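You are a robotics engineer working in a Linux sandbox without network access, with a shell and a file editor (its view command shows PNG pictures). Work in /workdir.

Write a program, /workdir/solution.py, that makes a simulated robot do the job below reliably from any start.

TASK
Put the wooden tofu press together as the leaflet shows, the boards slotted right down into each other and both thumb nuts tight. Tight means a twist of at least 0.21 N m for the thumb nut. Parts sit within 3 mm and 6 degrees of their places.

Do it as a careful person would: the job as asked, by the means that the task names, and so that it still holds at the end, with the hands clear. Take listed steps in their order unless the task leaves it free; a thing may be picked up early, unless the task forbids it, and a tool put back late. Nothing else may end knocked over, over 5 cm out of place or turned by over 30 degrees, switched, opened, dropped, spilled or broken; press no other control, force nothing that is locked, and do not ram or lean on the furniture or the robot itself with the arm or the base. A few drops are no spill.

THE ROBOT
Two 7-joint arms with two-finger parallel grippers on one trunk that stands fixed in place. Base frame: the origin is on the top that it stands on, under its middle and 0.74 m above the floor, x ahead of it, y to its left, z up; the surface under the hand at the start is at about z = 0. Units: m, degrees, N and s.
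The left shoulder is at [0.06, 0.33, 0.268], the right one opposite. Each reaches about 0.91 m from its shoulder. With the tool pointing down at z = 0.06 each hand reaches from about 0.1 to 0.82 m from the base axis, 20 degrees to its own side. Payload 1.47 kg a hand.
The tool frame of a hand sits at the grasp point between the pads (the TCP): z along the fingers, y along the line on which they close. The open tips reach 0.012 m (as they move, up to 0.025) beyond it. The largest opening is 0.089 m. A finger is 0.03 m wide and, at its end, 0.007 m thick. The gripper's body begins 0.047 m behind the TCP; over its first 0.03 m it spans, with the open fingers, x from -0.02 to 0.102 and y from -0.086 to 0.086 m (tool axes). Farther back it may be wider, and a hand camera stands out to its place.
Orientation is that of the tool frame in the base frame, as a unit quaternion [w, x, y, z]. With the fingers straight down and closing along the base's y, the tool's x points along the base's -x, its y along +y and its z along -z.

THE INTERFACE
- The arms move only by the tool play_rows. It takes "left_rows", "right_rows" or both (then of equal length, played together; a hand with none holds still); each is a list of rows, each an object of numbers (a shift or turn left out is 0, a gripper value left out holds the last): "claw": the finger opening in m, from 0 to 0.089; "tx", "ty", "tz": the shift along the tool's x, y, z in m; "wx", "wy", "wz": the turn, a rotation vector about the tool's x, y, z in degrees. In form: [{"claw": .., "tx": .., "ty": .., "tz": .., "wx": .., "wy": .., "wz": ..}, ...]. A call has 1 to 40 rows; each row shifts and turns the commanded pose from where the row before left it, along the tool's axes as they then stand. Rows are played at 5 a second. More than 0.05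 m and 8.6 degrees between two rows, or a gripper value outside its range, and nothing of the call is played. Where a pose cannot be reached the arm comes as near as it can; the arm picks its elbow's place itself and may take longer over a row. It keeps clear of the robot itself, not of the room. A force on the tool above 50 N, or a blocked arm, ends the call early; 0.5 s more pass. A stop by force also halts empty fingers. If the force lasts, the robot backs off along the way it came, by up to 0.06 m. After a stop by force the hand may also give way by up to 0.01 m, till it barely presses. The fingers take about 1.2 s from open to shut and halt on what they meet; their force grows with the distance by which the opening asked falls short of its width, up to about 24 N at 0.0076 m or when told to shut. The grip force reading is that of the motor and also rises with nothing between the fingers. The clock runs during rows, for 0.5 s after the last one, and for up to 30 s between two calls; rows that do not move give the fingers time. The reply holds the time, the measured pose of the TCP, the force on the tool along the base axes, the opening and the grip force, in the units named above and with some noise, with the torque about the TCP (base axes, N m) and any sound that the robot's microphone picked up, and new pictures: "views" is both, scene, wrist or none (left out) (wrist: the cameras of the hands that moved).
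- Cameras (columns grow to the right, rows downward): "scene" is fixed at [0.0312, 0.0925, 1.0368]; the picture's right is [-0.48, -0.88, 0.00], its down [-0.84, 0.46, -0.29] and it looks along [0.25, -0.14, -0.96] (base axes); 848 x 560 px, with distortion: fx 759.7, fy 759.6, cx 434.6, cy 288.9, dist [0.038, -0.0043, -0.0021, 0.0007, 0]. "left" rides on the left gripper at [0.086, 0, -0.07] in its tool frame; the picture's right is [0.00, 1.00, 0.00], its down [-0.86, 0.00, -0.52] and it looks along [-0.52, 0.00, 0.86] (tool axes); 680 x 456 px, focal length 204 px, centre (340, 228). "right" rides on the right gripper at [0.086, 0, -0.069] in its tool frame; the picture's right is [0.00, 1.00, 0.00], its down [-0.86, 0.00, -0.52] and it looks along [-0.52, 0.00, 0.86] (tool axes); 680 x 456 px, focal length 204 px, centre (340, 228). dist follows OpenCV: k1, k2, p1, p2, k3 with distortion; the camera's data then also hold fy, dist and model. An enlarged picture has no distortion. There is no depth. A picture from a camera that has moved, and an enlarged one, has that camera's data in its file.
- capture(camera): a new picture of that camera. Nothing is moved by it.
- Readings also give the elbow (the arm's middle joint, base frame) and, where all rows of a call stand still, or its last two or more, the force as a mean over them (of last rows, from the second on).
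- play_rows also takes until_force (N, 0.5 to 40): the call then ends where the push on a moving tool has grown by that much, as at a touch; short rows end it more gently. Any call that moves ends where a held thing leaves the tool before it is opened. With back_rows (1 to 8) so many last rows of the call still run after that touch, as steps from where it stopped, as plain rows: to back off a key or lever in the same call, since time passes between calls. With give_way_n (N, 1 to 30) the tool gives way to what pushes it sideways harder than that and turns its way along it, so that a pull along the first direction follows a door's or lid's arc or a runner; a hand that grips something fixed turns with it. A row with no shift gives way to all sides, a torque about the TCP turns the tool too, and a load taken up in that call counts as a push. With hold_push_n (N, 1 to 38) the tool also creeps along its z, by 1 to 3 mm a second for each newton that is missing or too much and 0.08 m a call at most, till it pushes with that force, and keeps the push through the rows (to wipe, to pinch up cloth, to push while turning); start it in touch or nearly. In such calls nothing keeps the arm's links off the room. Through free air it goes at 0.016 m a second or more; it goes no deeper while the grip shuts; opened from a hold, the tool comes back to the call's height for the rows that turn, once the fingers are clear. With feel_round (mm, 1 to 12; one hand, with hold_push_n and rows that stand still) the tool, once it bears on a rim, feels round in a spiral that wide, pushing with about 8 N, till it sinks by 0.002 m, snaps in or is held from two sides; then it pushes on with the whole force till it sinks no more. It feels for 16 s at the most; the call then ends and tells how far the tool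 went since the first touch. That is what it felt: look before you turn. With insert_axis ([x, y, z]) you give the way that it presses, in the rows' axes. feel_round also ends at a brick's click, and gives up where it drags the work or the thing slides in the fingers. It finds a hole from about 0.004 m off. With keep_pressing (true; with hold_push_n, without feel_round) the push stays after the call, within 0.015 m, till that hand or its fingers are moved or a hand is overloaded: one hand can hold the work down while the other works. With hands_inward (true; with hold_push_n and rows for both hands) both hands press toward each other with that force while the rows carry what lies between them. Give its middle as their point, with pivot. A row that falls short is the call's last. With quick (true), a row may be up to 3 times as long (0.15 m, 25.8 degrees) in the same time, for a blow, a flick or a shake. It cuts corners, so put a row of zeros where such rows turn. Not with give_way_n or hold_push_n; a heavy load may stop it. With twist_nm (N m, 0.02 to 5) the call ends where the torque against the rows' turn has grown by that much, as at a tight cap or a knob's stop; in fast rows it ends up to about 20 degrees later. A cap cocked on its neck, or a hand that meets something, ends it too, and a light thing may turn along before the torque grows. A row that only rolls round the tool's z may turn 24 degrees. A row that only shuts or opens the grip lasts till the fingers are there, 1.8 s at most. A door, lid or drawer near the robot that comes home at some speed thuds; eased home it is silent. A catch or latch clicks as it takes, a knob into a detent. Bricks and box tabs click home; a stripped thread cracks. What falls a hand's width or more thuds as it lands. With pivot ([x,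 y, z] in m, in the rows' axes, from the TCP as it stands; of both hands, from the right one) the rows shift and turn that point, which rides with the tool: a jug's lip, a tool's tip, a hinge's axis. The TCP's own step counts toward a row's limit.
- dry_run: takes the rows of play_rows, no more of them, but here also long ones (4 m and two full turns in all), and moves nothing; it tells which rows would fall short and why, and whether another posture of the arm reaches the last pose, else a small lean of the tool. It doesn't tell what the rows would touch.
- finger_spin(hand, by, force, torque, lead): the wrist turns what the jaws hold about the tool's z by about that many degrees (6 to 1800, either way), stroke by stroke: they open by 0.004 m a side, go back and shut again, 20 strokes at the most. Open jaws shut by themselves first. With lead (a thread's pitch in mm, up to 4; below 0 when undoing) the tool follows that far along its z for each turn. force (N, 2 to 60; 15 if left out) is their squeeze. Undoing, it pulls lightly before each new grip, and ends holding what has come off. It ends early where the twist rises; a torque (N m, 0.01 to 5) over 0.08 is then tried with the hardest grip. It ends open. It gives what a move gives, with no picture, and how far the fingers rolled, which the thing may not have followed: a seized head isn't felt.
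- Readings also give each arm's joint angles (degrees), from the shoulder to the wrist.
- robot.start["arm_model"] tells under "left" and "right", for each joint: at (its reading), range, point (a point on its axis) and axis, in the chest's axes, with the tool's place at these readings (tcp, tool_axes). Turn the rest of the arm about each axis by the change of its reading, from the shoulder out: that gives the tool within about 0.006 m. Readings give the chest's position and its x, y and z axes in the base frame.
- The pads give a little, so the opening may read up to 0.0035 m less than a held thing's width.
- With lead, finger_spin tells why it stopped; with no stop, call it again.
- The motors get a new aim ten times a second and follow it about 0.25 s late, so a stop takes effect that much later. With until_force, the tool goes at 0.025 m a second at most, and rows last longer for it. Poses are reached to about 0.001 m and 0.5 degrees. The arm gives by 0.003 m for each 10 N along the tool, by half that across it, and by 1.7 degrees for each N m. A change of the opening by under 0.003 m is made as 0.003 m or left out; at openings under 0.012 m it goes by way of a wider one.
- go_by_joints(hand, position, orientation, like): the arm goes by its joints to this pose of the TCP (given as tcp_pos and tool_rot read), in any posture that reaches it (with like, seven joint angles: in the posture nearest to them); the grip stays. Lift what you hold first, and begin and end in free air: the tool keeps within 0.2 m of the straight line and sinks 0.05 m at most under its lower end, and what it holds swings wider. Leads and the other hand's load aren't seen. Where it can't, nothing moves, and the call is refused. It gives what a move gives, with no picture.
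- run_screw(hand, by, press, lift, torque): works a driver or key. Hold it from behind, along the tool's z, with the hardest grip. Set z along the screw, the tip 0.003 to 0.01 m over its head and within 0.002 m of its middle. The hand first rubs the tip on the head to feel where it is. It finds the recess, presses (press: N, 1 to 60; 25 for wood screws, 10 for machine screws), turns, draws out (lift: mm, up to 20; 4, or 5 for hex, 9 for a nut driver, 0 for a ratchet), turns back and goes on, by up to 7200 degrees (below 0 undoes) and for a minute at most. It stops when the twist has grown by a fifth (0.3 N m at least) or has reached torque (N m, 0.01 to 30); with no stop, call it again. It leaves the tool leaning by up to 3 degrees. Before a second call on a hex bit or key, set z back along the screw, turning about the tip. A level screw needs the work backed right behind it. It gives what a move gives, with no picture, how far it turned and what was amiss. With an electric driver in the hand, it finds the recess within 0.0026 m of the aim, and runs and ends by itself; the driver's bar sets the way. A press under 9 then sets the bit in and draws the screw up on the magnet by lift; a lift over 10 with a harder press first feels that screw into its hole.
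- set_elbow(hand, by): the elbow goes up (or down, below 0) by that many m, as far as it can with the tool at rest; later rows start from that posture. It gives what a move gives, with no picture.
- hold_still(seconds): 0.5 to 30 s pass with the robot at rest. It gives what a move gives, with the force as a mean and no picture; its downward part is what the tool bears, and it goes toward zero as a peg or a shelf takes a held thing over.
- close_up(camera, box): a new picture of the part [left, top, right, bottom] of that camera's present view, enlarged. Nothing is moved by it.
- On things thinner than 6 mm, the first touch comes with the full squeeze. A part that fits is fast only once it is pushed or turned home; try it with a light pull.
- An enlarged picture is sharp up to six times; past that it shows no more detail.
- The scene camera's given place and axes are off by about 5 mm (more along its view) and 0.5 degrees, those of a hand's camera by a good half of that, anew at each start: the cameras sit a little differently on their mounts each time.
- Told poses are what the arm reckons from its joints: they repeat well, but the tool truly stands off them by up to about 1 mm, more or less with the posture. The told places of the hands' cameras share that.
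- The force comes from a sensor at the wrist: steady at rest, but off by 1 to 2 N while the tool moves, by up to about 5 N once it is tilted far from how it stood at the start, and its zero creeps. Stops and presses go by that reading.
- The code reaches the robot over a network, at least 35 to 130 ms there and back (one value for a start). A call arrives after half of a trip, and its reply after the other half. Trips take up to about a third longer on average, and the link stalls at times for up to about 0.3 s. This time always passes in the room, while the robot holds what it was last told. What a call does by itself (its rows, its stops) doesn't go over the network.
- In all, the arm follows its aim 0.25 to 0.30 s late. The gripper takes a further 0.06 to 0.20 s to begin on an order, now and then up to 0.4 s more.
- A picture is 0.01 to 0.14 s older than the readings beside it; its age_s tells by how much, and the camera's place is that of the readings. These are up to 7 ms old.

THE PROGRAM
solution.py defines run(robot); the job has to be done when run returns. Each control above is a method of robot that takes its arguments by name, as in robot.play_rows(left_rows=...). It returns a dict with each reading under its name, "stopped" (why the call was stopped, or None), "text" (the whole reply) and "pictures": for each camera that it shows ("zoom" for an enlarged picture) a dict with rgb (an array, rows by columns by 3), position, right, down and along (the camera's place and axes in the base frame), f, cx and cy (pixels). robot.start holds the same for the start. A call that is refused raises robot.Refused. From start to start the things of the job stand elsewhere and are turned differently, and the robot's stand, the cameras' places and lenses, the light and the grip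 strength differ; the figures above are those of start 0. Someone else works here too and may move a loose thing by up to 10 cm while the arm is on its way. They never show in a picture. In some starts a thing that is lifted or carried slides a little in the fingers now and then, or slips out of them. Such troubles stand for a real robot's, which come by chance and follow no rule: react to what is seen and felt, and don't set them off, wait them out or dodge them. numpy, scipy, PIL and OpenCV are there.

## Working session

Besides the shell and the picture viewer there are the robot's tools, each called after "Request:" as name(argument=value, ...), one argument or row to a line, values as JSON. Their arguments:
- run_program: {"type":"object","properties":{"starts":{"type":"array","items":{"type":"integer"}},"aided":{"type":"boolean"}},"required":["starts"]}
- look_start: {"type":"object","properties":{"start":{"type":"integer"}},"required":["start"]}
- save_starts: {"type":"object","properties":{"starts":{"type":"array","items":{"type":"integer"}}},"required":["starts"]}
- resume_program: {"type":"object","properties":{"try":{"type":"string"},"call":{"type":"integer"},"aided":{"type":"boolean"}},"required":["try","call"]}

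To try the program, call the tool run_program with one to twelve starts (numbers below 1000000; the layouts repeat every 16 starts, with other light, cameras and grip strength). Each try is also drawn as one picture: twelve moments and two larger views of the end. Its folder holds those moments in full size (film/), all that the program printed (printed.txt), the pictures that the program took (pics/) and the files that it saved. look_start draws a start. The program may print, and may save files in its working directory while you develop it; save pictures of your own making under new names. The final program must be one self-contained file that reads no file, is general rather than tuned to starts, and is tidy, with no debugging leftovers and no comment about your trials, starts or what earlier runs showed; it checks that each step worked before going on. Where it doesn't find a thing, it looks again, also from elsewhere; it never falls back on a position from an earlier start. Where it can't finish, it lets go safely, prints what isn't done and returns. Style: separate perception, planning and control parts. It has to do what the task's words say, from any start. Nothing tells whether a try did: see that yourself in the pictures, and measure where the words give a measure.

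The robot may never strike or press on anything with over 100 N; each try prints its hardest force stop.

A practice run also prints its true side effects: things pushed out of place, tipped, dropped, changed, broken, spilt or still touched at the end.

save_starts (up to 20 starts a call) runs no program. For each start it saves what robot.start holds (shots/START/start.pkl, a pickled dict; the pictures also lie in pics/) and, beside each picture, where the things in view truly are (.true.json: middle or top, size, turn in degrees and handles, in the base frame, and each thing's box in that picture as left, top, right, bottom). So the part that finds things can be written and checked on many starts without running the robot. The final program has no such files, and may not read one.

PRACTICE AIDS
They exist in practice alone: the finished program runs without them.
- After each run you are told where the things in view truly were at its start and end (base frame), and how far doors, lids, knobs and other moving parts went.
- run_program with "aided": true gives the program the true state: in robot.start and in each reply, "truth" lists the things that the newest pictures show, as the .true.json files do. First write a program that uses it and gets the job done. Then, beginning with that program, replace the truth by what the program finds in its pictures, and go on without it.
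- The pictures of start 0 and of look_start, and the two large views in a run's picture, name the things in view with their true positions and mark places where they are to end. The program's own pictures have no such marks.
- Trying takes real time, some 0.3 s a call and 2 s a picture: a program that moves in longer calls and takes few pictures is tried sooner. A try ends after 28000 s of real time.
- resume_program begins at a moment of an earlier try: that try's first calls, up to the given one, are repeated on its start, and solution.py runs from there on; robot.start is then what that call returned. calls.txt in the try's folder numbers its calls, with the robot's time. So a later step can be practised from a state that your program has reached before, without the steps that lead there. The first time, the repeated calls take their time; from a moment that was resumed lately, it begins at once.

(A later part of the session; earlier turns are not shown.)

```bash
cd /workdir; cat src/32_fit.py src/34_find.py src/36_stray.py
```

```text
@dataclass
class Fit:
    """A fitted pose and how well the pictures bear it out."""
    pose: np.ndarray
    support: float = 0.0     # the share of its edge samples that lie on edges
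    count: int = 0           # their number
    weakest: float = 0.0     # that share among the samples that tell the most about any one shift

    @property
    def quality(self):
        return (self.support + self.weakest) / 2

    @property
    def evidence(self):
        """The edge samples that were borne out, less those that were not."""
        return self.count * (2 - 1 / max(self.support, 0.01))


EDGE_CONTRAST = 0.045    # the least colour step that counts as an edge
EDGE_NOISE = 2.0         # pixels; generous, since the errors along one edge go together
SHAPE_ERROR = 0.3 * MM


def seen_edges(view, shape, place, blockers=()):
    """The shape's edge samples that the view should show: points, pixels and normals in the picture."""
    eye = apply(inverse(place), view.eye)
    points, tangents = shape.edges_from(eye)
    keep = ~shape.hides(eye, points, -0.7 * MM)
    points, tangents = apply(place, points[keep]), tangents[keep] @ place[:3, :3].T
    pixels = view.project(points)
    course = view.project(points + 0.1 * MM * tangents) - pixels
    keep = view.shows(pixels) & (np.linalg.norm(unit(points - view.eye) - tangents, axis=1) > 0.05)
    for other, other_place in blockers:
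        back = inverse(other_place)
        keep[keep] = ~other.hides(apply(back, view.eye), apply(back, points[keep]), 1.2 * MM)
    return points[keep], pixels[keep], unit(course[keep])[:, ::-1] * (1, -1)


def edge_slopes(view, points, normals, pivot):
    """How far each edge point moves along its normal, in pixels, as the shape moves about the pivot."""
    local = apply(inverse(view.frame), points)
    depth = local[:, 2:]
    slope = np.c_[normals, -(normals * local[:, :2]).sum(1, keepdims=True) / depth] * view.focal / depth
    slope = slope @ view.frame[:3, :3].T @ pivot[:3, :3]
    return np.c_[slope, np.cross(apply(inverse(pivot), points), slope)]


def nearest_edges(view, pixels, normals, width):
    """For each sample, the way along its normal to the likeliest edge and that edge's contrast."""
    reach = int(np.ceil(2.5 * width)) + 1
    rise, contrast = view.contrast_across(pixels, normals, reach)
    steps = np.arange(-reach + 1, reach)
    peak = (rise[:, 1:-1] >= rise[:, :-2]) & (rise[:, 1:-1] > rise[:, 2:])
    appeal = peak * np.sqrt(contrast[:, 1:-1]) * np.exp(-0.5 * (steps / width) ** 2)
    best, rows = appeal.argmax(1) + 1, np.arange(len(pixels))
    before, at, after = rise[rows, best - 1], rise[rows, best], rise[rows, best + 1]
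    fine = 0.5 * (before - after) / np.minimum(before - 2 * at + after, -1e-6)
    return best - reach + np.clip(fine, -0.5, 0.5), contrast[rows, best] * (appeal.max(1) > 0)


def search_edges(views, shape, guess, sigma, pivot, blockers):
    """The move about the pivot, within the given spreads, that lays the most edges on contrast."""
    reach, slopes, profiles = 60, [], []
    for view in views:
        points, pixels, normals = seen_edges(view, shape, guess, blockers)
        if len(points):
            pick = slice(None, None, 1 + len(points) // 300)
            slopes.append(edge_slopes(view, points[pick], normals[pick], pivot))
            contrast = view.contrast_across(pixels[pick], normals[pick], reach)[1]
            profiles.append(np.tanh(contrast / (4 * EDGE_CONTRAST)))
    if not slopes:
        return np.zeros(6)
    slopes, profiles = np.vstack(slopes) * sigma, np.vstack(profiles)
    profiles -= ndimage.uniform_filter1d(profiles, 15, axis=1, mode="nearest")
    scatter = np.sqrt((slopes ** 2).sum(1).mean())
    # The few samples that alone tell about some freedom get a louder voice.
    leverage = (slopes @ np.linalg.inv(slopes.T @ slopes + np.eye(6)) * slopes).sum(1)
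    votes = (leverage / leverage.sum() + 1 / len(slopes)) / 2
    random, rows = np.random.default_rng(0), np.arange(len(slopes))
    moves = np.zeros((1, 6))
    for shrink, count in ((1.3, 4000), (0.4, 2000), (0.15, 1500), (0.05, 1000)):
        tries = moves[np.arange(count) % len(moves)] + shrink * random.standard_normal((count, 6))
        tries = np.where(random.random((count, 6)) < 0.1, 1.3 * random.standard_normal((count, 6)), tries)
        tries = np.r_[moves, tries * (sigma > 0)]
        smooth = ndimage.gaussian_filter1d(profiles, np.clip(0.2 * shrink * scatter, 0.7, 3.0), axis=1)
        ways = np.clip(np.rint(tries @ slopes.T).astype(int), -reach, reach) + reach
        merit = smooth[rows, ways] @ votes - 0.002 * (tries ** 2).sum(1)
        moves = tries[np.argsort(-merit)[:count // 100]]
    return moves[0] * sigma


def fit_edges(views, shape, guess, sigma, pivot=None, blockers=(), search=True):
    """Refine a shape's pose on the edges of the views.

    sigma holds the guess's uncertainty as shifts along and turns about the pivot's axes; a zero
    keeps that freedom fixed. Blockers are (shape, pose) pairs that may stand in the way.
    """
    sigma = np.asarray(sigma, float)
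    pivot = guess if pivot is None else pivot
    hold = inverse(pivot) @ guess
    move = search_edges(views, shape, guess, sigma, pivot, blockers) if search else np.zeros(6)
    for width in (4.0, 3.0, 2.0, 2.0, 1.5, 1.5, 1.5):
        moved = pivot @ pose(move[:3], move[3:])
        slopes, ways, contrast = [], [], []
        for view in views:
            points, pixels, normals = seen_edges(view, shape, moved @ hold, blockers)
            if len(points):
                slopes.append(edge_slopes(view, points, normals, moved))
                way, strength = nearest_edges(view, pixels, normals, width)
                ways.append(way)
                contrast.append(strength)
        if sum(map(len, ways)) < 12:
            return Fit(guess)
        shifts = np.vstack(slopes)[:, :3]
        slopes, ways, contrast = np.vstack(slopes) * sigma, np.concatenate(ways), np.concatenate(contrast)
        variance = EDGE_NOISE ** 2 + ((SHAPE_ERROR * shifts) ** 2).sum(1)
        trust = np.clip(contrast / EDGE_CONTRAST - 0.5, 0, 2) / 2 / variance
        scaled, step = move / np.maximum(sigma, 1e-12), np.zeros(6)
        for _ in range(4):
            weights = trust / (1 + ((ways - slopes @ step) / (0.45 * width)) ** 2) ** 2
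            normal = slopes.T @ (weights[:, None] * slopes) + np.eye(6)
            step = np.linalg.solve(normal, slopes.T @ (weights * ways) - scaled)
        move = move + step * sigma
        borne = (np.abs(ways - slopes @ step) < 1.3) & (contrast > EDGE_CONTRAST)
    telling = (unit(shifts) @ circle(12)[:6].T) ** 2
    return Fit(pivot @ pose(move[:3], move[3:]) @ hold, borne.mean(), int(borne.sum()),
               (borne @ telling / np.maximum(telling.sum(0), 1e-12)).min())
class Area:
    """A grid over a rectangle of the table."""

    CELL = 2.5 * MM

    def __init__(self, low, high):
        self.grid = np.moveaxis(np.mgrid[low[0]:high[0]:self.CELL, low[1]:high[1]:self.CELL], 0, -1)

    @classmethod
    def about(cls, place, reach):
        return cls(place[:2, 3] - reach, place[:2, 3] + reach)

    def points(self, level):
        return np.dstack([self.grid, np.full(self.grid.shape[:2], level)])

    def laid_out(self, view, image, level):
        """What an image of the view holds at that level above each cell; nan where it is not shown."""
        pixels = view.project(self.points(level))
        return np.where(view.shows(pixels, -0.49), view.sample(image, pixels), np.nan)

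    def creases(self, view, level):
        return creases_in([self.laid_out(view, channel, level) for channel in view.logs], 0.06)


def creases_in(layers, contrast):
    """A picture's edges as complex numbers: how far they exceed that contrast, and twice their direction."""
    slopes = np.array([ndimage.sobel(layer, 0) + 1j * ndimage.sobel(layer, 1) for layer in layers]) / 8
    strength = contrast ** 2 + (np.abs(slopes) ** 2).sum(0)
    return np.where(np.isnan(strength), np.nan, np.nan_to_num((slopes ** 2).sum(0)) / np.nan_to_num(strength, nan=1))


WORK_AREA = Area((-0.06, -0.6), (0.45, 0.5))
TABLE_AREA = Area((-0.13, -0.75), (0.6, 0.75))


def ramp(values, zero, one):
    return np.clip((values - zero) / (one - zero), 0, 1)


def mean_where_shown(layers):
    return np.nansum(layers, 0) / np.maximum(np.isfinite(layers).sum(0), 1)


def colours_of(view):
    """For each colour of the kit, how much each pixel has it; the grey table is the reference."""
    logs = np.log(view.small + 4)
    pixels = view.project(WORK_AREA.points(0.0)[::3, ::3])
    table = view.sample(logs, pixels)[view.shows(pixels)]
    table = table if len(table) > 100 else logs[::4, ::4].reshape(-1, 3)
    warmth = table[:, 0] - table[:, 2]
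    grey = np.median(table[np.abs(warmth - np.percentile(warmth, 25)) < 0.06], 0)
    red, green, blue = np.moveaxis(logs - grey, 2, 0)
    warmth, lightness = red - blue, (red + green + blue) / 3
    hue = (red - green) / np.maximum(warmth, 0.05)
    wood, rubber = ramp(warmth, 0.08, 0.2), ramp(green - np.maximum(red, blue), 0.1, 0.3)
    plain = ramp(warmth, 0.25, 0.12) * (1 - rubber)
    return {"wood": wood, "dark": wood * ramp(hue, 0.5, 0.6), "pale": wood * ramp(hue, 0.42, 0.37),
            "orange": wood * ramp(hue, 0.68, 0.58), "green": rubber,
            "white": plain * ramp(lightness, 0.1, 0.35), "black": plain * (0.35 + 0.65 * ramp(lightness, 0.1, -1.5))}


def beyond_footprint(kind, yaw, offsets):
    """How far outside a thing's footprint the points at these offsets from it lie."""
    length, width, middle = kind.footprint
    x, y = np.moveaxis(offsets @ flat(0, 0, yaw)[:2, :2] - (0, middle), -1, 0)
    return np.hypot(x, y) - width / 2 if kind.round else np.maximum(np.abs(x) - length / 2, np.abs(y) - width / 2)


def likeness(kind, yaw, filling, creases):
    """For each cell, how well the thing's colour fills its footprint there and edges run round it."""
    length, width, middle = kind.footprint
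    band = np.clip(0.3 * width, 8 * MM, 15 * MM)
    cells = int((np.hypot(length, width) / 2 + abs(middle) + band) / Area.CELL) + 2
    beyond = beyond_footprint(kind, yaw, np.mgrid[-cells:cells + 1, -cells:cells + 1].transpose(1, 2, 0) * Area.CELL)
    inside, outside, rim = beyond < 0, (beyond > MM) & (beyond < band), np.abs(beyond) < 0.7 * Area.CELL
    along_x, along_y = np.gradient(beyond, Area.CELL)
    outline = (along_x + 1j * along_y) ** 2 * rim / rim.sum()
    pairs = (filling, inside / inside.sum() - outside / outside.sum()), (creases.real, outline.real), \
        (creases.imag, outline.imag)
    return sum(cv2.filter2D(np.float32(layer), -1, np.float32(kernel), borderType=cv2.BORDER_CONSTANT)
               for layer, kernel in pairs) / 2


def likely_places(kind, views, area, count):
    """The places that look most like the thing, as (score, pose) pairs."""
    filling = mean_where_shown([np.minimum(*(area.laid_out(view, view.colours[kind.colour], level)
                                             for level in (0.0, kind.slab))) for view in views])
    creases = mean_where_shown([area.creases(view, kind.slab) for view in views])
    yaws = [0] if kind.round else np.arange(-115, -64, 2) * DEG if kind is LEAFLET else np.arange(0, 180, 4) * DEG
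    scores = np.array([likeness(kind, yaw, filling, creases) for yaw in yaws])
    best, places = scores.max(0), []
    while len(places) < count and best.max() > 0.1:
        cell = np.unravel_index(best.argmax(), best.shape)
        yaw = yaws[scores[:, *cell].argmax()]
        places.append((float(best[cell]), flat(*area.grid[cell], yaw)))
        middle = apply(places[-1][1], (0, -kind.footprint[2], 0))[:2]
        best[beyond_footprint(kind, yaw, area.grid - middle) < 10 * MM] = 0
    return places


def nearest_fit(views, shape, place, sigma, blockers=()):
    """Fit a thing in each far view by itself, since they disagree a little, and keep the most telling fit."""
    fits = [(fit_edges([view], shape, place, sigma, None, blockers), distance(view.frame, place)) for view in views]
    return max(fits, key=lambda pair: pair[0].count * pair[0].support / pair[1])[0]


def fit_from_afar(kind, views, place, doubt=6 * MM):
    """Fit a thing that stands level."""
    return nearest_fit(views, kind.shape, place, [40 * MM if kind is LEAFLET else doubt, doubt, 0.5 * MM, 0, 0,
                                                  20 * DEG * (kind is NUT) if kind.round else doubt / 0.14])


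def find(kind, views, area, count=3):
    """Fits of the thing at its likeliest places, as (merit, fit) pairs, the best first."""
    fits = [(score, fit_from_afar(kind, views, place)) for score, place in likely_places(kind, views, area, count)]
    return sorted([(score * fit.support ** 2, fit) for score, fit in fits], key=lambda pair: -pair[0])


def find_clutter(views):
    """Blocks over whatever still shows on the table; at the back, where leaflets stand, they are tall."""
    area, patch = Area((0.02, -0.8), (0.62, 0.8)), np.ones((11, 11), np.uint8)
    layers = [np.abs(area.creases(view, 0.0)) for view in views]
    busy = [cv2.morphologyEx(np.uint8(layer > 0.5), cv2.MORPH_CLOSE, patch) | np.isnan(layer) for layer in layers]
    taken = cv2.morphologyEx(np.uint8(np.all(busy, 0) & np.isfinite(layers).any(0)), cv2.MORPH_OPEN, patch[:5, :5])
    cells, clutter = area.grid[taken > 0], Shape()
    squares = np.floor(cells / 0.1)
    for square in np.unique(squares, axis=0):
        inside = cells[(squares == square).all(1)]
        if len(inside) > 40:
            low, high = inside.min(0) - 6 * MM, inside.max(0) + 6 * MM
            clutter.block((*low, 0), (*high, 0.35 if low[0] > 0.48 else 0.09))
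    return clutter
class Clues:
    """What a far view tells about a thing that may lie anyhow, beside or on the known (shape, pose) pairs."""

    BLURS = (3.0, 1.5, 0.7)    # pixels of the small picture

    def __init__(self, view, kind, known):
        self.view = view
        hidden, taken = (mask[::2, ::2] > 0 for mask in (view.covered, view.without(known).covered))
        colour = view.colours[kind.colour]
        self.filling = np.float32(np.where(hidden, 0.4, np.where(taken, 0.3 + 0.4 * colour, colour)))
        explained = np.zeros(hidden.shape, bool)
        for shape, place in known:
            columns, rows = np.int32(seen_edges(view, shape, place)[1] / 2).T
            explained[rows, columns] = True
        creases = creases_in(view.logs, 0.04) * ~(hidden | ndimage.binary_dilation(explained, np.ones((3, 3))))
        creases = np.float32(np.dstack([creases.real, creases.imag]))
        self.creases = [cv2.GaussianBlur(creases, (0, 0), blur) * float(np.hypot(1, blur)) for blur in self.BLURS]
        random, samples = np.random.default_rng(0), kind.shape.samples
        self.samples = random.permutation(samples[samples[:, 13] == 0])[:90]
        self.skin = random.permutation(kind.shape.skin(6 * MM))[:40]

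    def colour_at(self, points):
        pixels = self.view.project(points)
        return np.where(self.view.shows(pixels), self.view.sample(self.filling, pixels), 0.4)

    def rate(self, places, sharpness):
        """For each pose, how well the thing's colour fills it and edges run along its own."""
        points, tangents, first, second = (self.samples[:, i:i + 3] for i in (0, 3, 6, 9))
        eyes = np.einsum("ni,nij->nj", self.view.eye - places[:, :3, 3], places[:, :3, :3])
        facing = np.maximum(*(eyes @ normals.T - (points * normals).sum(1) for normals in (first, second))) > 0
        pixels, further = (self.view.project(placed_all(places, points + k * tangents)) for k in (0, MM))
        x, y = np.moveaxis(further - pixels, -1, 0)
        real, imaginary = np.moveaxis(self.view.sample(self.creases[sharpness], pixels), -1, 0)
        along = (real * (x * x - y * y) - imaginary * 2 * x * y) / (x * x + y * y + 0.05)
        groups = np.c_[np.abs(tangents[:, 0]) > 0.7, np.abs(tangents[:, 0]) <= 0.7].astype(float)
        edges = (np.clip(along, 0, 1) * facing) @ groups / np.maximum(facing @ groups, 1)
        return np.sqrt(edges.prod(1)) * self.colour_at(placed_all(places, self.skin)).mean(1)


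def stray_sites(kind, clues, hints):
    """Patches of space in which the views see the thing's colour, the likeliest first, as their points and odds."""
    spots = np.stack([TABLE_AREA.points(level)[::3, ::3] for level in np.arange(0.005, 0.13, 0.01)], 2)
    odds = np.prod([clue.colour_at(spots.reshape(len(spots), -1, 3)) for clue in clues], 0).reshape(spots.shape[:3])
    odds = odds ** 3 * np.exp(-spots[..., 2] / 0.05)
    ground, reach = spots[:, :, 0, :2], kind.footprint[0] / 2 + 0.03
    promise = ndimage.gaussian_filter(odds.sum(2), kind.footprint[1] / (9 * Area.CELL) + 1) ** 0.5
    promise *= np.exp(-np.min([np.linalg.norm(ground - hint[:2, 3], axis=2) for hint in hints], 0) / 0.1)
    while promise.max() > 0:
        ways = np.linalg.norm(ground - ground.reshape(-1, 2)[promise.argmax()], axis=2)
        yield spots[ways < reach].reshape(-1, 3), odds[ways < reach].ravel()
        promise[ways < reach] = 0


def random_places(site, skin, random, count):
    """Poses that a fallen thing may have, each with a point of its skin at a point of the site."""
    spots, odds = site
    spots = random.choice(spots, count, p=odds / odds.sum())
    angles = random.uniform(-np.pi, np.pi, (count, 3))
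    angles[:, 0] = np.where(random.random(count) < 0.5, angles[:, 0], random.integers(4, size=count) * np.pi / 2)
    angles[:, 1] *= random.choice((0.05, 0.15, 0.5), count)
    places = np.tile(np.eye(4), (count, 1, 1))
    places[:, :3, :3] = Rotation.from_euler("xyz", angles).as_matrix()
    places[:, :3, 3] = spots - (places[:, :3, :3] @ random.choice(skin, count)[..., None])[..., 0]
    return places


def levers_of(points):
    """How far the points typically lie from each of the axes through their middle."""
    return np.sqrt(points.var(0).sum() - points.var(0))


def jostled(places, corners, random, spread):
    """The poses, each shifted and turned by about that much at its corners, and kept above the table."""
    moves = spread * random.standard_normal((len(places), 6)) * random.choice((0.3, 0.7, 1.5), (len(places), 1))
    steps = np.tile(np.eye(4), (len(places), 1, 1))
    steps[:, :3, :3] = Rotation.from_rotvec(moves[:, 3:] / levers_of(corners)).as_matrix()
    steps[:, :3, 3] = moves[:, :3] + corners.mean(0) - steps[:, :3, :3] @ corners.mean(0)
    places = places @ steps
    places[:, 2, 3] -= np.minimum(placed_all(places, corners)[..., 2].min(1), 0)
    return places


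def stray_places(kind, clues, site, random):
    """The likeliest poses of a fallen thing at a site: random ones climb, and the best go on."""
    corners = kind.corners

    def rate(places, sharpness):
        batches = np.array_split(places, len(places) // 2000 + 1)
        return np.concatenate([sum(clue.rate(batch, sharpness) for clue in clues) for batch in batches]) / len(clues)

    places = jostled(random_places(site, clues[0].skin, random, 30000), corners, random, 0.0)
    for sharpness, climbers, rounds, spread in ((0, 4000, 25, 6 * MM), (1, 1000, 50, 4 * MM), (2, 250, 100, 2 * MM)):
        scores = rate(places, sharpness)
        best = np.argsort(-scores)[:climbers]
        places, scores = places[best], scores[best]
        for _ in range(rounds):
            tries = jostled(places, corners, random, spread)
            ratings = rate(tries, sharpness)
            places[ratings > scores], scores = tries[ratings > scores], np.maximum(ratings, scores)
    places = places[np.argsort(-scores)]
    cells = np.rint(placed_all(places, kind.middle[None])[:, 0] / (6 * MM))
    return places[np.sort(np.unique(cells, axis=0, return_index=True)[1])[:16]]


def find_stray(kind, views, known, guesses, hints):
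    """The best fit of a thing in any pose: at one of the guessed poses, or else at a site near the hinted places."""
    clues, random, room = [Clues(view, kind, known) for view in views], np.random.default_rng(0), Room(known)
    sigma = 4 * MM / np.r_[1, 1, 1, levers_of(kind.corners)]
    sigma[3:] = np.minimum(sigma[3:], 7 * DEG)

    def merit(fit):
        skin = apply(fit.pose, clues[0].skin)
        possible = np.median(room.gaps(skin)) > -MM and skin[:, 2].min() > -4 * MM
        return possible * fit.evidence * np.mean([clue.colour_at(skin[None]) for clue in clues])

    def refined(place):
        return fit_edges(views, kind.shape, place, sigma, place @ pose(kind.middle), known)

    best = Fit(pose())
    searches = (stray_places(kind, clues, site, random) for site in stray_sites(kind, clues, hints))
    for places in itertools.chain([guesses], itertools.islice(searches, 3)):
        best = max([best, *map(refined, places)], key=merit)
        for _ in range(12 * (merit(best) > 0)):
            best = max(best, refined(jostled(best.pose[None], kind.corners, random, 5 * MM)[0]), key=merit)
        if best.quality > 0.85:
            break
    return replace(best, pose=kind.right_way_up(best.pose))
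```

```bash
cd /workdir; cat src/38_world.py src/40_arm.py src/42_room.py src/46_choose.py
```

```text
@dataclass(eq=False)
class Thing:
    kind: Kind
    pose: np.ndarray


@dataclass
class World:
    """What is known of the work place."""
    walls: Shape
    clutter: Shape                                  # things of no known shape
    base: Thing = None
    loose: list = field(default_factory=list)       # parts that wait to be built in
    built: list = field(default_factory=list)       # parts on the base, with poses in its frame
    standing: list = field(default_factory=list)    # the racks and the leaflet
    guessed: bool = True                            # nothing has been seen yet

    @classmethod
    def unseen(cls, free_ys):
        """Before the first look, the whole table may be taken; the room is as wide as the given places show."""
        clutter = Shape()
        clutter.block((-0.2, -1, 0), (0.7, 1, 0.14))
        clutter.block((0.47, -1, 0), (0.7, 1, 0.27))
        return cls(walls_shape(max(0.55, max(free_ys) + 0.15), min(-0.48, min(free_ys) - 0.15)), clutter)

    @property
    def steps_left(self):
        return STEPS[len(self.built):]

    def step_for(self, kind):
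        return next(step for step in self.steps_left if step.kind is kind)

    def seat_of(self, step):
        return self.base.pose @ step.seat

    def loose_ones(self, kind):
        return [thing for thing in self.loose if thing.kind is kind]

    def up_to(self, step):
        """The world as it will be when that step's turn has come."""
        steps = self.steps_left[:self.steps_left.index(step)]
        used = {earlier.kind for earlier in steps} - {step.kind}
        return replace(self, built=self.built + [Thing(step.kind, step.seat) for step in steps],
                       loose=[thing for thing in self.loose if thing.kind not in used])

    def built_solids(self):
        return [(thing.kind.shape, self.base.pose @ thing.pose) for thing in self.built]

    def seen_solids(self, without=None):
        """The things whose shapes are known, as (shape, pose) pairs."""
        things = [thing for thing in (self.base, *self.loose, *self.standing) if thing not in (None, without)]
        return [(thing.kind.shape, thing.pose) for thing in things] + self.built_solids() + [(MAST, np.eye(4))]

    def solids(self, without=None):
        """All that the robot has to keep off, except the table."""
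        return self.seen_solids(without) + [(self.clutter, np.eye(4)), (self.walls, np.eye(4))]


class Survey:
    """Takes stock of the table from far views: wide ones, and sharper ones of the work area."""

    LEAST_MERIT = 0.17

    def __init__(self, wide, sharp):
        for view in wide + sharp:
            view.colours = colours_of(view)
        self.wide, self.sharp, self.bare = wide, sharp, sharp

    def cover(self, things):
        self.wide, self.sharp = ([view.without(things) for view in views] for views in (self.wide, self.sharp))

    def best(self, options):
        """Of the (merit, things) options, the things of the best one, if that is good enough."""
        merit, things = max(options, key=lambda option: option[0], default=(0, []))
        things = things if merit > self.LEAST_MERIT else []
        self.cover([(thing.kind.shape, thing.pose) for thing in things])
        return things

    def base(self, built, before):
        """The base with what is built on it; in doubt, it has not been turned end for end."""
        press = BASE.carrying([(thing.kind, thing.pose) for thing in built])
        press, options = replace(press, colour="wood" if built else "dark"), []
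        for score, place in likely_places(press, self.sharp, TABLE_AREA, 3):
            for way in ways_round(place, 2 if built else 1):
                fit = fit_from_afar(press, self.sharp, way)
                favour = 1.2 if built and fit.pose[:3, 0] @ before.pose[:3, 0] > 0 else 1.0
                options.append((favour * score * fit.support ** 2, [Thing(press, fit.pose)]))
        return next((Thing(BASE, self.aligned(press, thing.pose)) for thing in self.best(options)), None)

    def aligned(self, kind, place):
        """Shift the cameras till they agree on a thing's place; gives that place, midway between their own."""
        fits = [fit_from_afar(kind, [view], place) for view in self.bare]
        if min(fit.support for fit in fits) < 0.5:
            return place
        middle = np.mean([fit.pose[:3, 3] for fit in fits], 0)
        for fit, sharp, bare in zip(fits, self.sharp, self.bare):
            sharp.frame = bare.frame = shifted(bare.frame, middle - fit.pose[:3, 3])
        return pose(middle, place[:3, :3])

    def rack(self, board, wanted):
        """A board's rack, followed by the boards in it."""
        rack, options = RACKS[board], []
        loads = [slots for count in range(wanted + 1) for slots in itertools.combinations(RACK_SLOTS, count)]
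        for score, place in likely_places(rack, self.sharp, TABLE_AREA, 3):
            fits = [(fit_from_afar(rack.carrying([(board, slot) for slot in slots]), self.sharp, place), slots)
                    for slots in loads]
            fit, slots = max(fits, key=lambda pair: pair[0].evidence)
            things = [Thing(rack, fit.pose)] + [Thing(board, fit.pose @ slot) for slot in slots]
            options.append((score * fit.support ** 2, things))
        return self.best(options)

    def leaflet(self, base):
        area = Area((0.4, base.pose[1, 3] - 0.3), (0.7, base.pose[1, 3] + 0.3))
        return self.best([(merit, [Thing(LEAFLET, fit.pose)]) for merit, fit in find(LEAFLET, self.wide, area)])

    def parts(self, kind, wanted):
        found = find(kind, self.sharp, TABLE_AREA, count=2 + 3 * wanted if kind.round else 3)
        things = []
        for merit, fit in found:
            if len(things) < wanted and all(distance(fit.pose, thing.pose) > kind.footprint[1] / 2
                                            for thing in things):
                things += self.best([(merit, [Thing(kind, fit.pose)])])
        return things

    def strays(self, world, kind, wanted, guesses, hints):
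        """Look for parts of that kind in any pose, where one is missing or does not look level."""
        racks = [thing.pose for thing in world.standing if thing.kind is RACKS.get(kind)]
        guesses = guesses + [rack @ slot @ lean for rack in racks for slot in RACK_SLOTS for lean in SLOT_LEANS]
        things = world.loose_ones(kind)
        for thing in things + [None] * (wanted - len(things)):
            known, level = world.seen_solids(thing), Fit(pose())
            if thing:
                level = fit_part(self.bare, kind, thing.pose, [2 * MM, 2 * MM, MM, 0, 0, DEG], None, known)
            if level.quality < 0.7:
                fit = find_stray(kind, self.bare, known, guesses + [level.pose] * bool(thing), hints)
                if fit.quality > 0.68 and fit.evidence > 1.3 * max(level.evidence, 0) + 30:
                    world.loose = [other for other in world.loose if other is not thing] + [Thing(kind, fit.pose)]

    def update(self, world, wanted, hints):
        """Fill in the world, in which the wanted kinds should lie loose; tells whether the base was found.

        The first of them may have fallen, near one of the hinted places.
        """
        base, before = self.base(world.built, world.base), world.loose + world.standing
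        if not base:
            return False
        world.base, world.standing, world.loose = base, self.leaflet(base), []
        for board, rack in RACKS.items():
            things = self.rack(board, wanted.count(board)) or [thing for thing in before if thing.kind is rack]
            world.standing += things[:1]
            world.loose += things[1:]
        for kind in (PLUNGER, BAR, PLATE, BUFFER, NUT):
            if kind in wanted:
                world.loose += self.parts(kind, wanted.count(kind))
        for kind in wanted[:1]:
            guesses = [thing.pose for thing in before if thing.kind is kind]
            guesses.append(world.seat_of(world.step_for(kind)))
            self.strays(world, kind, wanted.count(kind), guesses, hints + guesses)
        if world.guessed:
            ys = [thing.pose[1, 3] for thing in world.loose + world.standing + [base]]
            world.walls, world.guessed = walls_shape(max(0.55, max(ys) + 0.2), min(-0.48, min(ys) - 0.2)), False
        world.clutter = find_clutter([view.without(world.seen_solids(), grow=15 * MM) for view in self.wide])
        return True


def fit_part(views, kind, guess, sigma, pivot, blockers):
    """Like fit_edges; a round part's turn is left alone, except that a nut's lobes are tried at three turns."""
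    sigma = [*sigma[:5], 7 * DEG * (kind is NUT) if kind.round else sigma[5]]
    fits = [fit_edges(views, kind.shape, guess @ flat(0, 0, turn * DEG), sigma, pivot, blockers)
            for turn in ((-15, 0, 15) if kind is NUT else (0,))]
    return max(fits, key=lambda fit: fit.support)


def sight_loose(hand, world, thing, doubt):
    """A close look at a part that should rest near its known place; it has tipped only if that fits clearly better."""
    kind, place, blockers = thing.kind, thing.pose, [hand.blocker] + world.seen_solids(thing)
    views = [hand.look_at(apply(place, kind.corners), 2 * doubt + 4 * MM)]
    pivot = pose(apply(place, kind.middle))
    fit = fit_part(views, kind, place, [doubt, doubt, 1 * MM, 0, 0, doubt / 0.12], pivot, blockers)
    if fit.quality > 0.85:
        return fit
    tipped = fit_edges(views, kind.shape, place, doubt / np.array([1, 1, 1.5, 0.07, 0.07, 0.12]), pivot, blockers)
    possible = apply(tipped.pose, kind.corners)[:, 2].min() > -2 * MM
    return tipped if possible and tipped.quality > fit.quality + 0.12 else fit


def sight_held(hand, world, views, held, doubt):
    """Where the hand's part is, near a pose in the tool's frame; it can slide between the pads, hardly across them."""
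    kind = hand.load.kind
    sigma = [max(doubt, 1.5 * MM), 0.4 * MM, doubt, 0.3 * DEG, doubt / (0.03 if kind.round else 0.08),
             10 * DEG * (kind is NUT) if kind.round else 0.3 * DEG]
    pinch = hand.tool @ pose((0, 0, tip_reach(hand.load.width) - 0.01))
    return fit_edges(views, kind.shape, hand.tool @ held, sigma, pinch, [hand.blocker] + world.seen_solids())


def sight_base(hand, world, views, blockers, doubt):
    sigma = [doubt, doubt, 1 * MM, 0.1 * DEG, 0.1 * DEG, doubt / 0.17]
    return fit_edges(views, BASE.shape, world.base.pose, sigma, None,
                     [*blockers, *hand.blockers, *world.built_solids()])


def sight_seated(hand, world, views, kind, place):
    """How a part that has been let go sits near its place."""
    sigma = [1.2 * MM, 1.2 * MM, 2.5 * MM, 1 * DEG, 1 * DEG, 1 * DEG]
    return fit_part(views, kind, place, sigma, None, [hand.blocker] + world.seen_solids())
# =============================================================================
# Planning
# =============================================================================


class Arm:
    """The kinematics of one arm. Postures come in batches, one to a row."""

    TURN_WEIGHT = 0.3    # metres that count as much as a radian
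    ELBOW_SEEDS = [(0, -0.3), *itertools.product((-1.7, -1.2, -0.7, -0.3, 0.3, 0.7, 1.2, 1.7), (-0.7, 0.4))]

    def __init__(self, model, chest):
        self.low, self.high = np.radians(model["range"]).T
        self.points = apply(chest, model["point"])
        self.axes = unit(model["axis"]) @ chest[:3, :3].T
        self.tool = chest @ pose(model["tcp"], squared_up(np.transpose(model["tool_axes"])))
        self.tool, self.points, self.axes, _ = (part[0] for part in self.forward(-np.radians([model["at"]])))
        self.shoulder = self.points[0]
        self.side = np.sign(self.shoulder[1])
        self.ball_centres = self.shoulder + LINK_BALLS[:, :3] * (1, -self.side, 1)

    def forward(self, postures):
        """The tool's poses, the joints' points and axes, and how each link has moved from the zero posture."""
        count = len(postures)
        turns = Rotation.from_rotvec((postures[..., None] * self.axes).reshape(-1, 3))
        turns = turns.as_matrix().reshape(count, 7, 3, 3)
        links = np.tile(np.eye(4), (count, 8, 1, 1))
        points, axes = np.empty((2, count, 7, 3))
        for joint, (point, axis) in enumerate(zip(self.points, self.axes)):
            before, after = links[:, joint], links[:, joint + 1]
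            points[:, joint] = before[:, :3, :3] @ point + before[:, :3, 3]
            axes[:, joint] = before[:, :3, :3] @ axis
            after[:, :3, :3] = before[:, :3, :3] @ turns[:, joint]
            after[:, :3, 3] = points[:, joint] - after[:, :3, :3] @ point
        return links[:, 7] @ self.tool, points, axes, links

    def toward(self, postures, goal, damping):
        """The smallest joint moves that take the tool to the goal, and how far off it is now."""
        tools, points, axes, _ = self.forward(postures)
        slopes = np.concatenate([np.cross(axes, tools[:, None, :3, 3] - points), axes * self.TURN_WEIGHT], 2)
        turns = Rotation.from_matrix(goal[:3, :3] @ tools[:, :3, :3].mT).as_rotvec()
        errors = np.c_[goal[:3, 3] - tools[:, :3, 3], self.TURN_WEIGHT * turns]
        moves = (slopes @ np.linalg.solve(slopes.mT @ slopes + damping * np.eye(6), errors[..., None]))[..., 0]
        return moves / np.maximum(1, np.abs(moves).max(1, keepdims=True) / 0.4), np.linalg.norm(errors, axis=1)

    def solve(self, goal):
        """A variety of postures that put the tool at the goal."""
        way = goal[:3, 3] - 0.2 * goal[:3, 2] - self.shoulder
        bearing = np.arctan2(way[1], way[0]) * self.axes[0, 2]
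        postures = np.array([(wrapped(bearing + swing), pitch, -swing, 2.0, 0.0, 1.2, roll)
                             for swing, pitch in self.ELBOW_SEEDS for roll in (-2.2, 0, 2.2)])
        for _ in range(30):
            moves, errors = self.toward(postures, goal, 3e-4)
            postures = np.clip(postures + moves, self.low + 0.1, self.high - 0.1)
        postures = postures[errors < MM]
        return postures[np.unique(np.rint(postures / 0.25), axis=0, return_index=True)[1]]

    def follow(self, postures, goals):
        """The postures that the arm takes as its tool is led through the goals, and which keep up."""
        track, keeps_up = [], np.ones(len(postures), bool)
        for goal in goals:
            for _ in range(4):
                moves, errors = self.toward(postures, goal, 1e-5)
                postures = postures + moves
            keeps_up &= errors < MM
            track.append(postures)
        return np.stack(track, 1), keeps_up

    def slack(self, postures):
        """How far the joint nearest to its end is from it."""
        return np.minimum(postures - self.low, self.high - postures).min(-1)

    def balls(self, postures):
        """The link balls (x, y, z, radius) in each posture, and the tool's poses."""
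        tools, _, _, links = self.forward(postures)
        frames = links[:, BALL_LINKS]
        centres = (frames[..., :3, :3] @ self.ball_centres[..., None])[..., 0] + frames[..., :3, 3]
        return np.concatenate([centres, np.broadcast_to(LINK_BALLS[:, 3:], (*centres.shape[:2], 1))], 2), tools

    def all_balls(self, posture):
        """Balls round the whole arm and its hand."""
        balls, tools = self.balls(posture[None])
        return np.r_[balls[0], np.c_[apply(tools[0], HAND_BALLS[:, :3]), HAND_BALLS[:, 3]]]

    def apart(self, first, second):
        """How far any part of the arm is from itself in two postures."""
        return np.linalg.norm(self.all_balls(first) - self.all_balls(second), axis=1).max()
def ball_gaps(first, second):
    """For each of a batch of sets of balls, the least gap to the balls of a second set."""
    a, b = first[..., :3], second[..., :3]
    squares = (a ** 2).sum(-1)[..., None] + (b ** 2).sum(-1)[..., None, :] - 2 * a @ b.mT
    return (np.sqrt(np.maximum(squares, 0)) - first[..., 3:] - second[..., None, :, 3]).min((-1, -2))


def hand_points(opening, spacing):
    return gripper_shape(round(opening, 3), True).skin(spacing)


def shortfall(have, wanted):
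    """A cost that rises from zero to one as a margin shrinks to nothing."""
    return np.clip(1 - have / wanted, 0, None) ** 2
class Chooser:
    """Decides which part is taken next, and how."""

    def __init__(self, planner):
        self.planner, self.world = planner, planner.world
        self.considered = set()

    def ahead(self, step):
        """A planner for the time when that step's turn has come."""
        return Planner(self.planner.arms, self.world.up_to(step))

    def stopovers(self, kind):
        """The free places from which a part of that kind can be taken to its seat when its turn comes."""
        step = self.world.step_for(kind)
        later, target = self.ahead(step), self.world.seat_of(step)
        return (place for place in self.planner.free_places(kind, target)
                if later.transfer(Thing(kind, place), step, target))

    def to_stopover(self, things):
        kind = things[0].kind
        transfers = (cheapest(self.planner.transfer(thing, Step(kind, None), place) for thing in things)
                     for place in self.stopovers(kind))
        return next(filter(None, transfers), None)

    def making_way(self):
        """The taking of a part that can be gripped now, but hardly once the press has grown beside it."""
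        for thing in self.world.loose:
            if thing not in self.considered and distance(thing.pose, self.world.base.pose) < 0.2:
                self.considered.add(thing)
                later, now = (len(list(itertools.islice(planner.picks(thing, thing.pose), 10)))
                              for planner in (self.ahead(self.world.step_for(thing.kind)), self.planner))
                if 2 * later < now:
                    return self.to_stopover([thing])
        return None

    def for_step(self, step):
        """The taking of a part for the step: straight, by a stopover, from hand to hand, or after a slide."""
        planner, things = self.planner, self.world.loose_ones(step.kind)
        handy = [thing for thing in things if any(planner.picks(thing, thing.pose))]
        best = (cheapest(planner.transfer(thing, step, self.world.seat_of(step)) for thing in handy)
                or handy and self.to_stopover(handy) or cheapest(map(planner.sideways_pick, things)))
        return best if best and best.pick.cost < DARING else cheapest(map(planner.slide, things)) or best

    def lodged(self, step):
        """How to get at a part that has fallen into the step's place, or has been left in it, if there is one."""
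        target = self.world.seat_of(step)
        for thing in self.world.loose_ones(step.kind):
            x, y, z = (thing.pose - target)[:3, 3]
            entered = z < step.gates[-1] + (3 * MM if step.screwed else -2 * MM)
            square = step.kind.round or abs(wrapped(yaw_of(thing.pose) - yaw_of(target), np.pi)) < 5 * DEG
            if entered and square and np.hypot(x, y) < 4 * MM and tilt_of(thing.pose) < 10 * DEG:
                rest = replace(self.world, loose=[other for other in self.world.loose if other is not thing])
                planner = Planner(self.planner.arms, rest)
                for grasp, arm in itertools.product(grasps(step.kind, step.holds), planner.arms):
                    reach = planner.placing(arm, grasp, step, target)
                    if reach:
                        return Transfer(reach.cost, arm, thing, grasp, replace(reach, part=raised(reach.part, z)))
        return None
```

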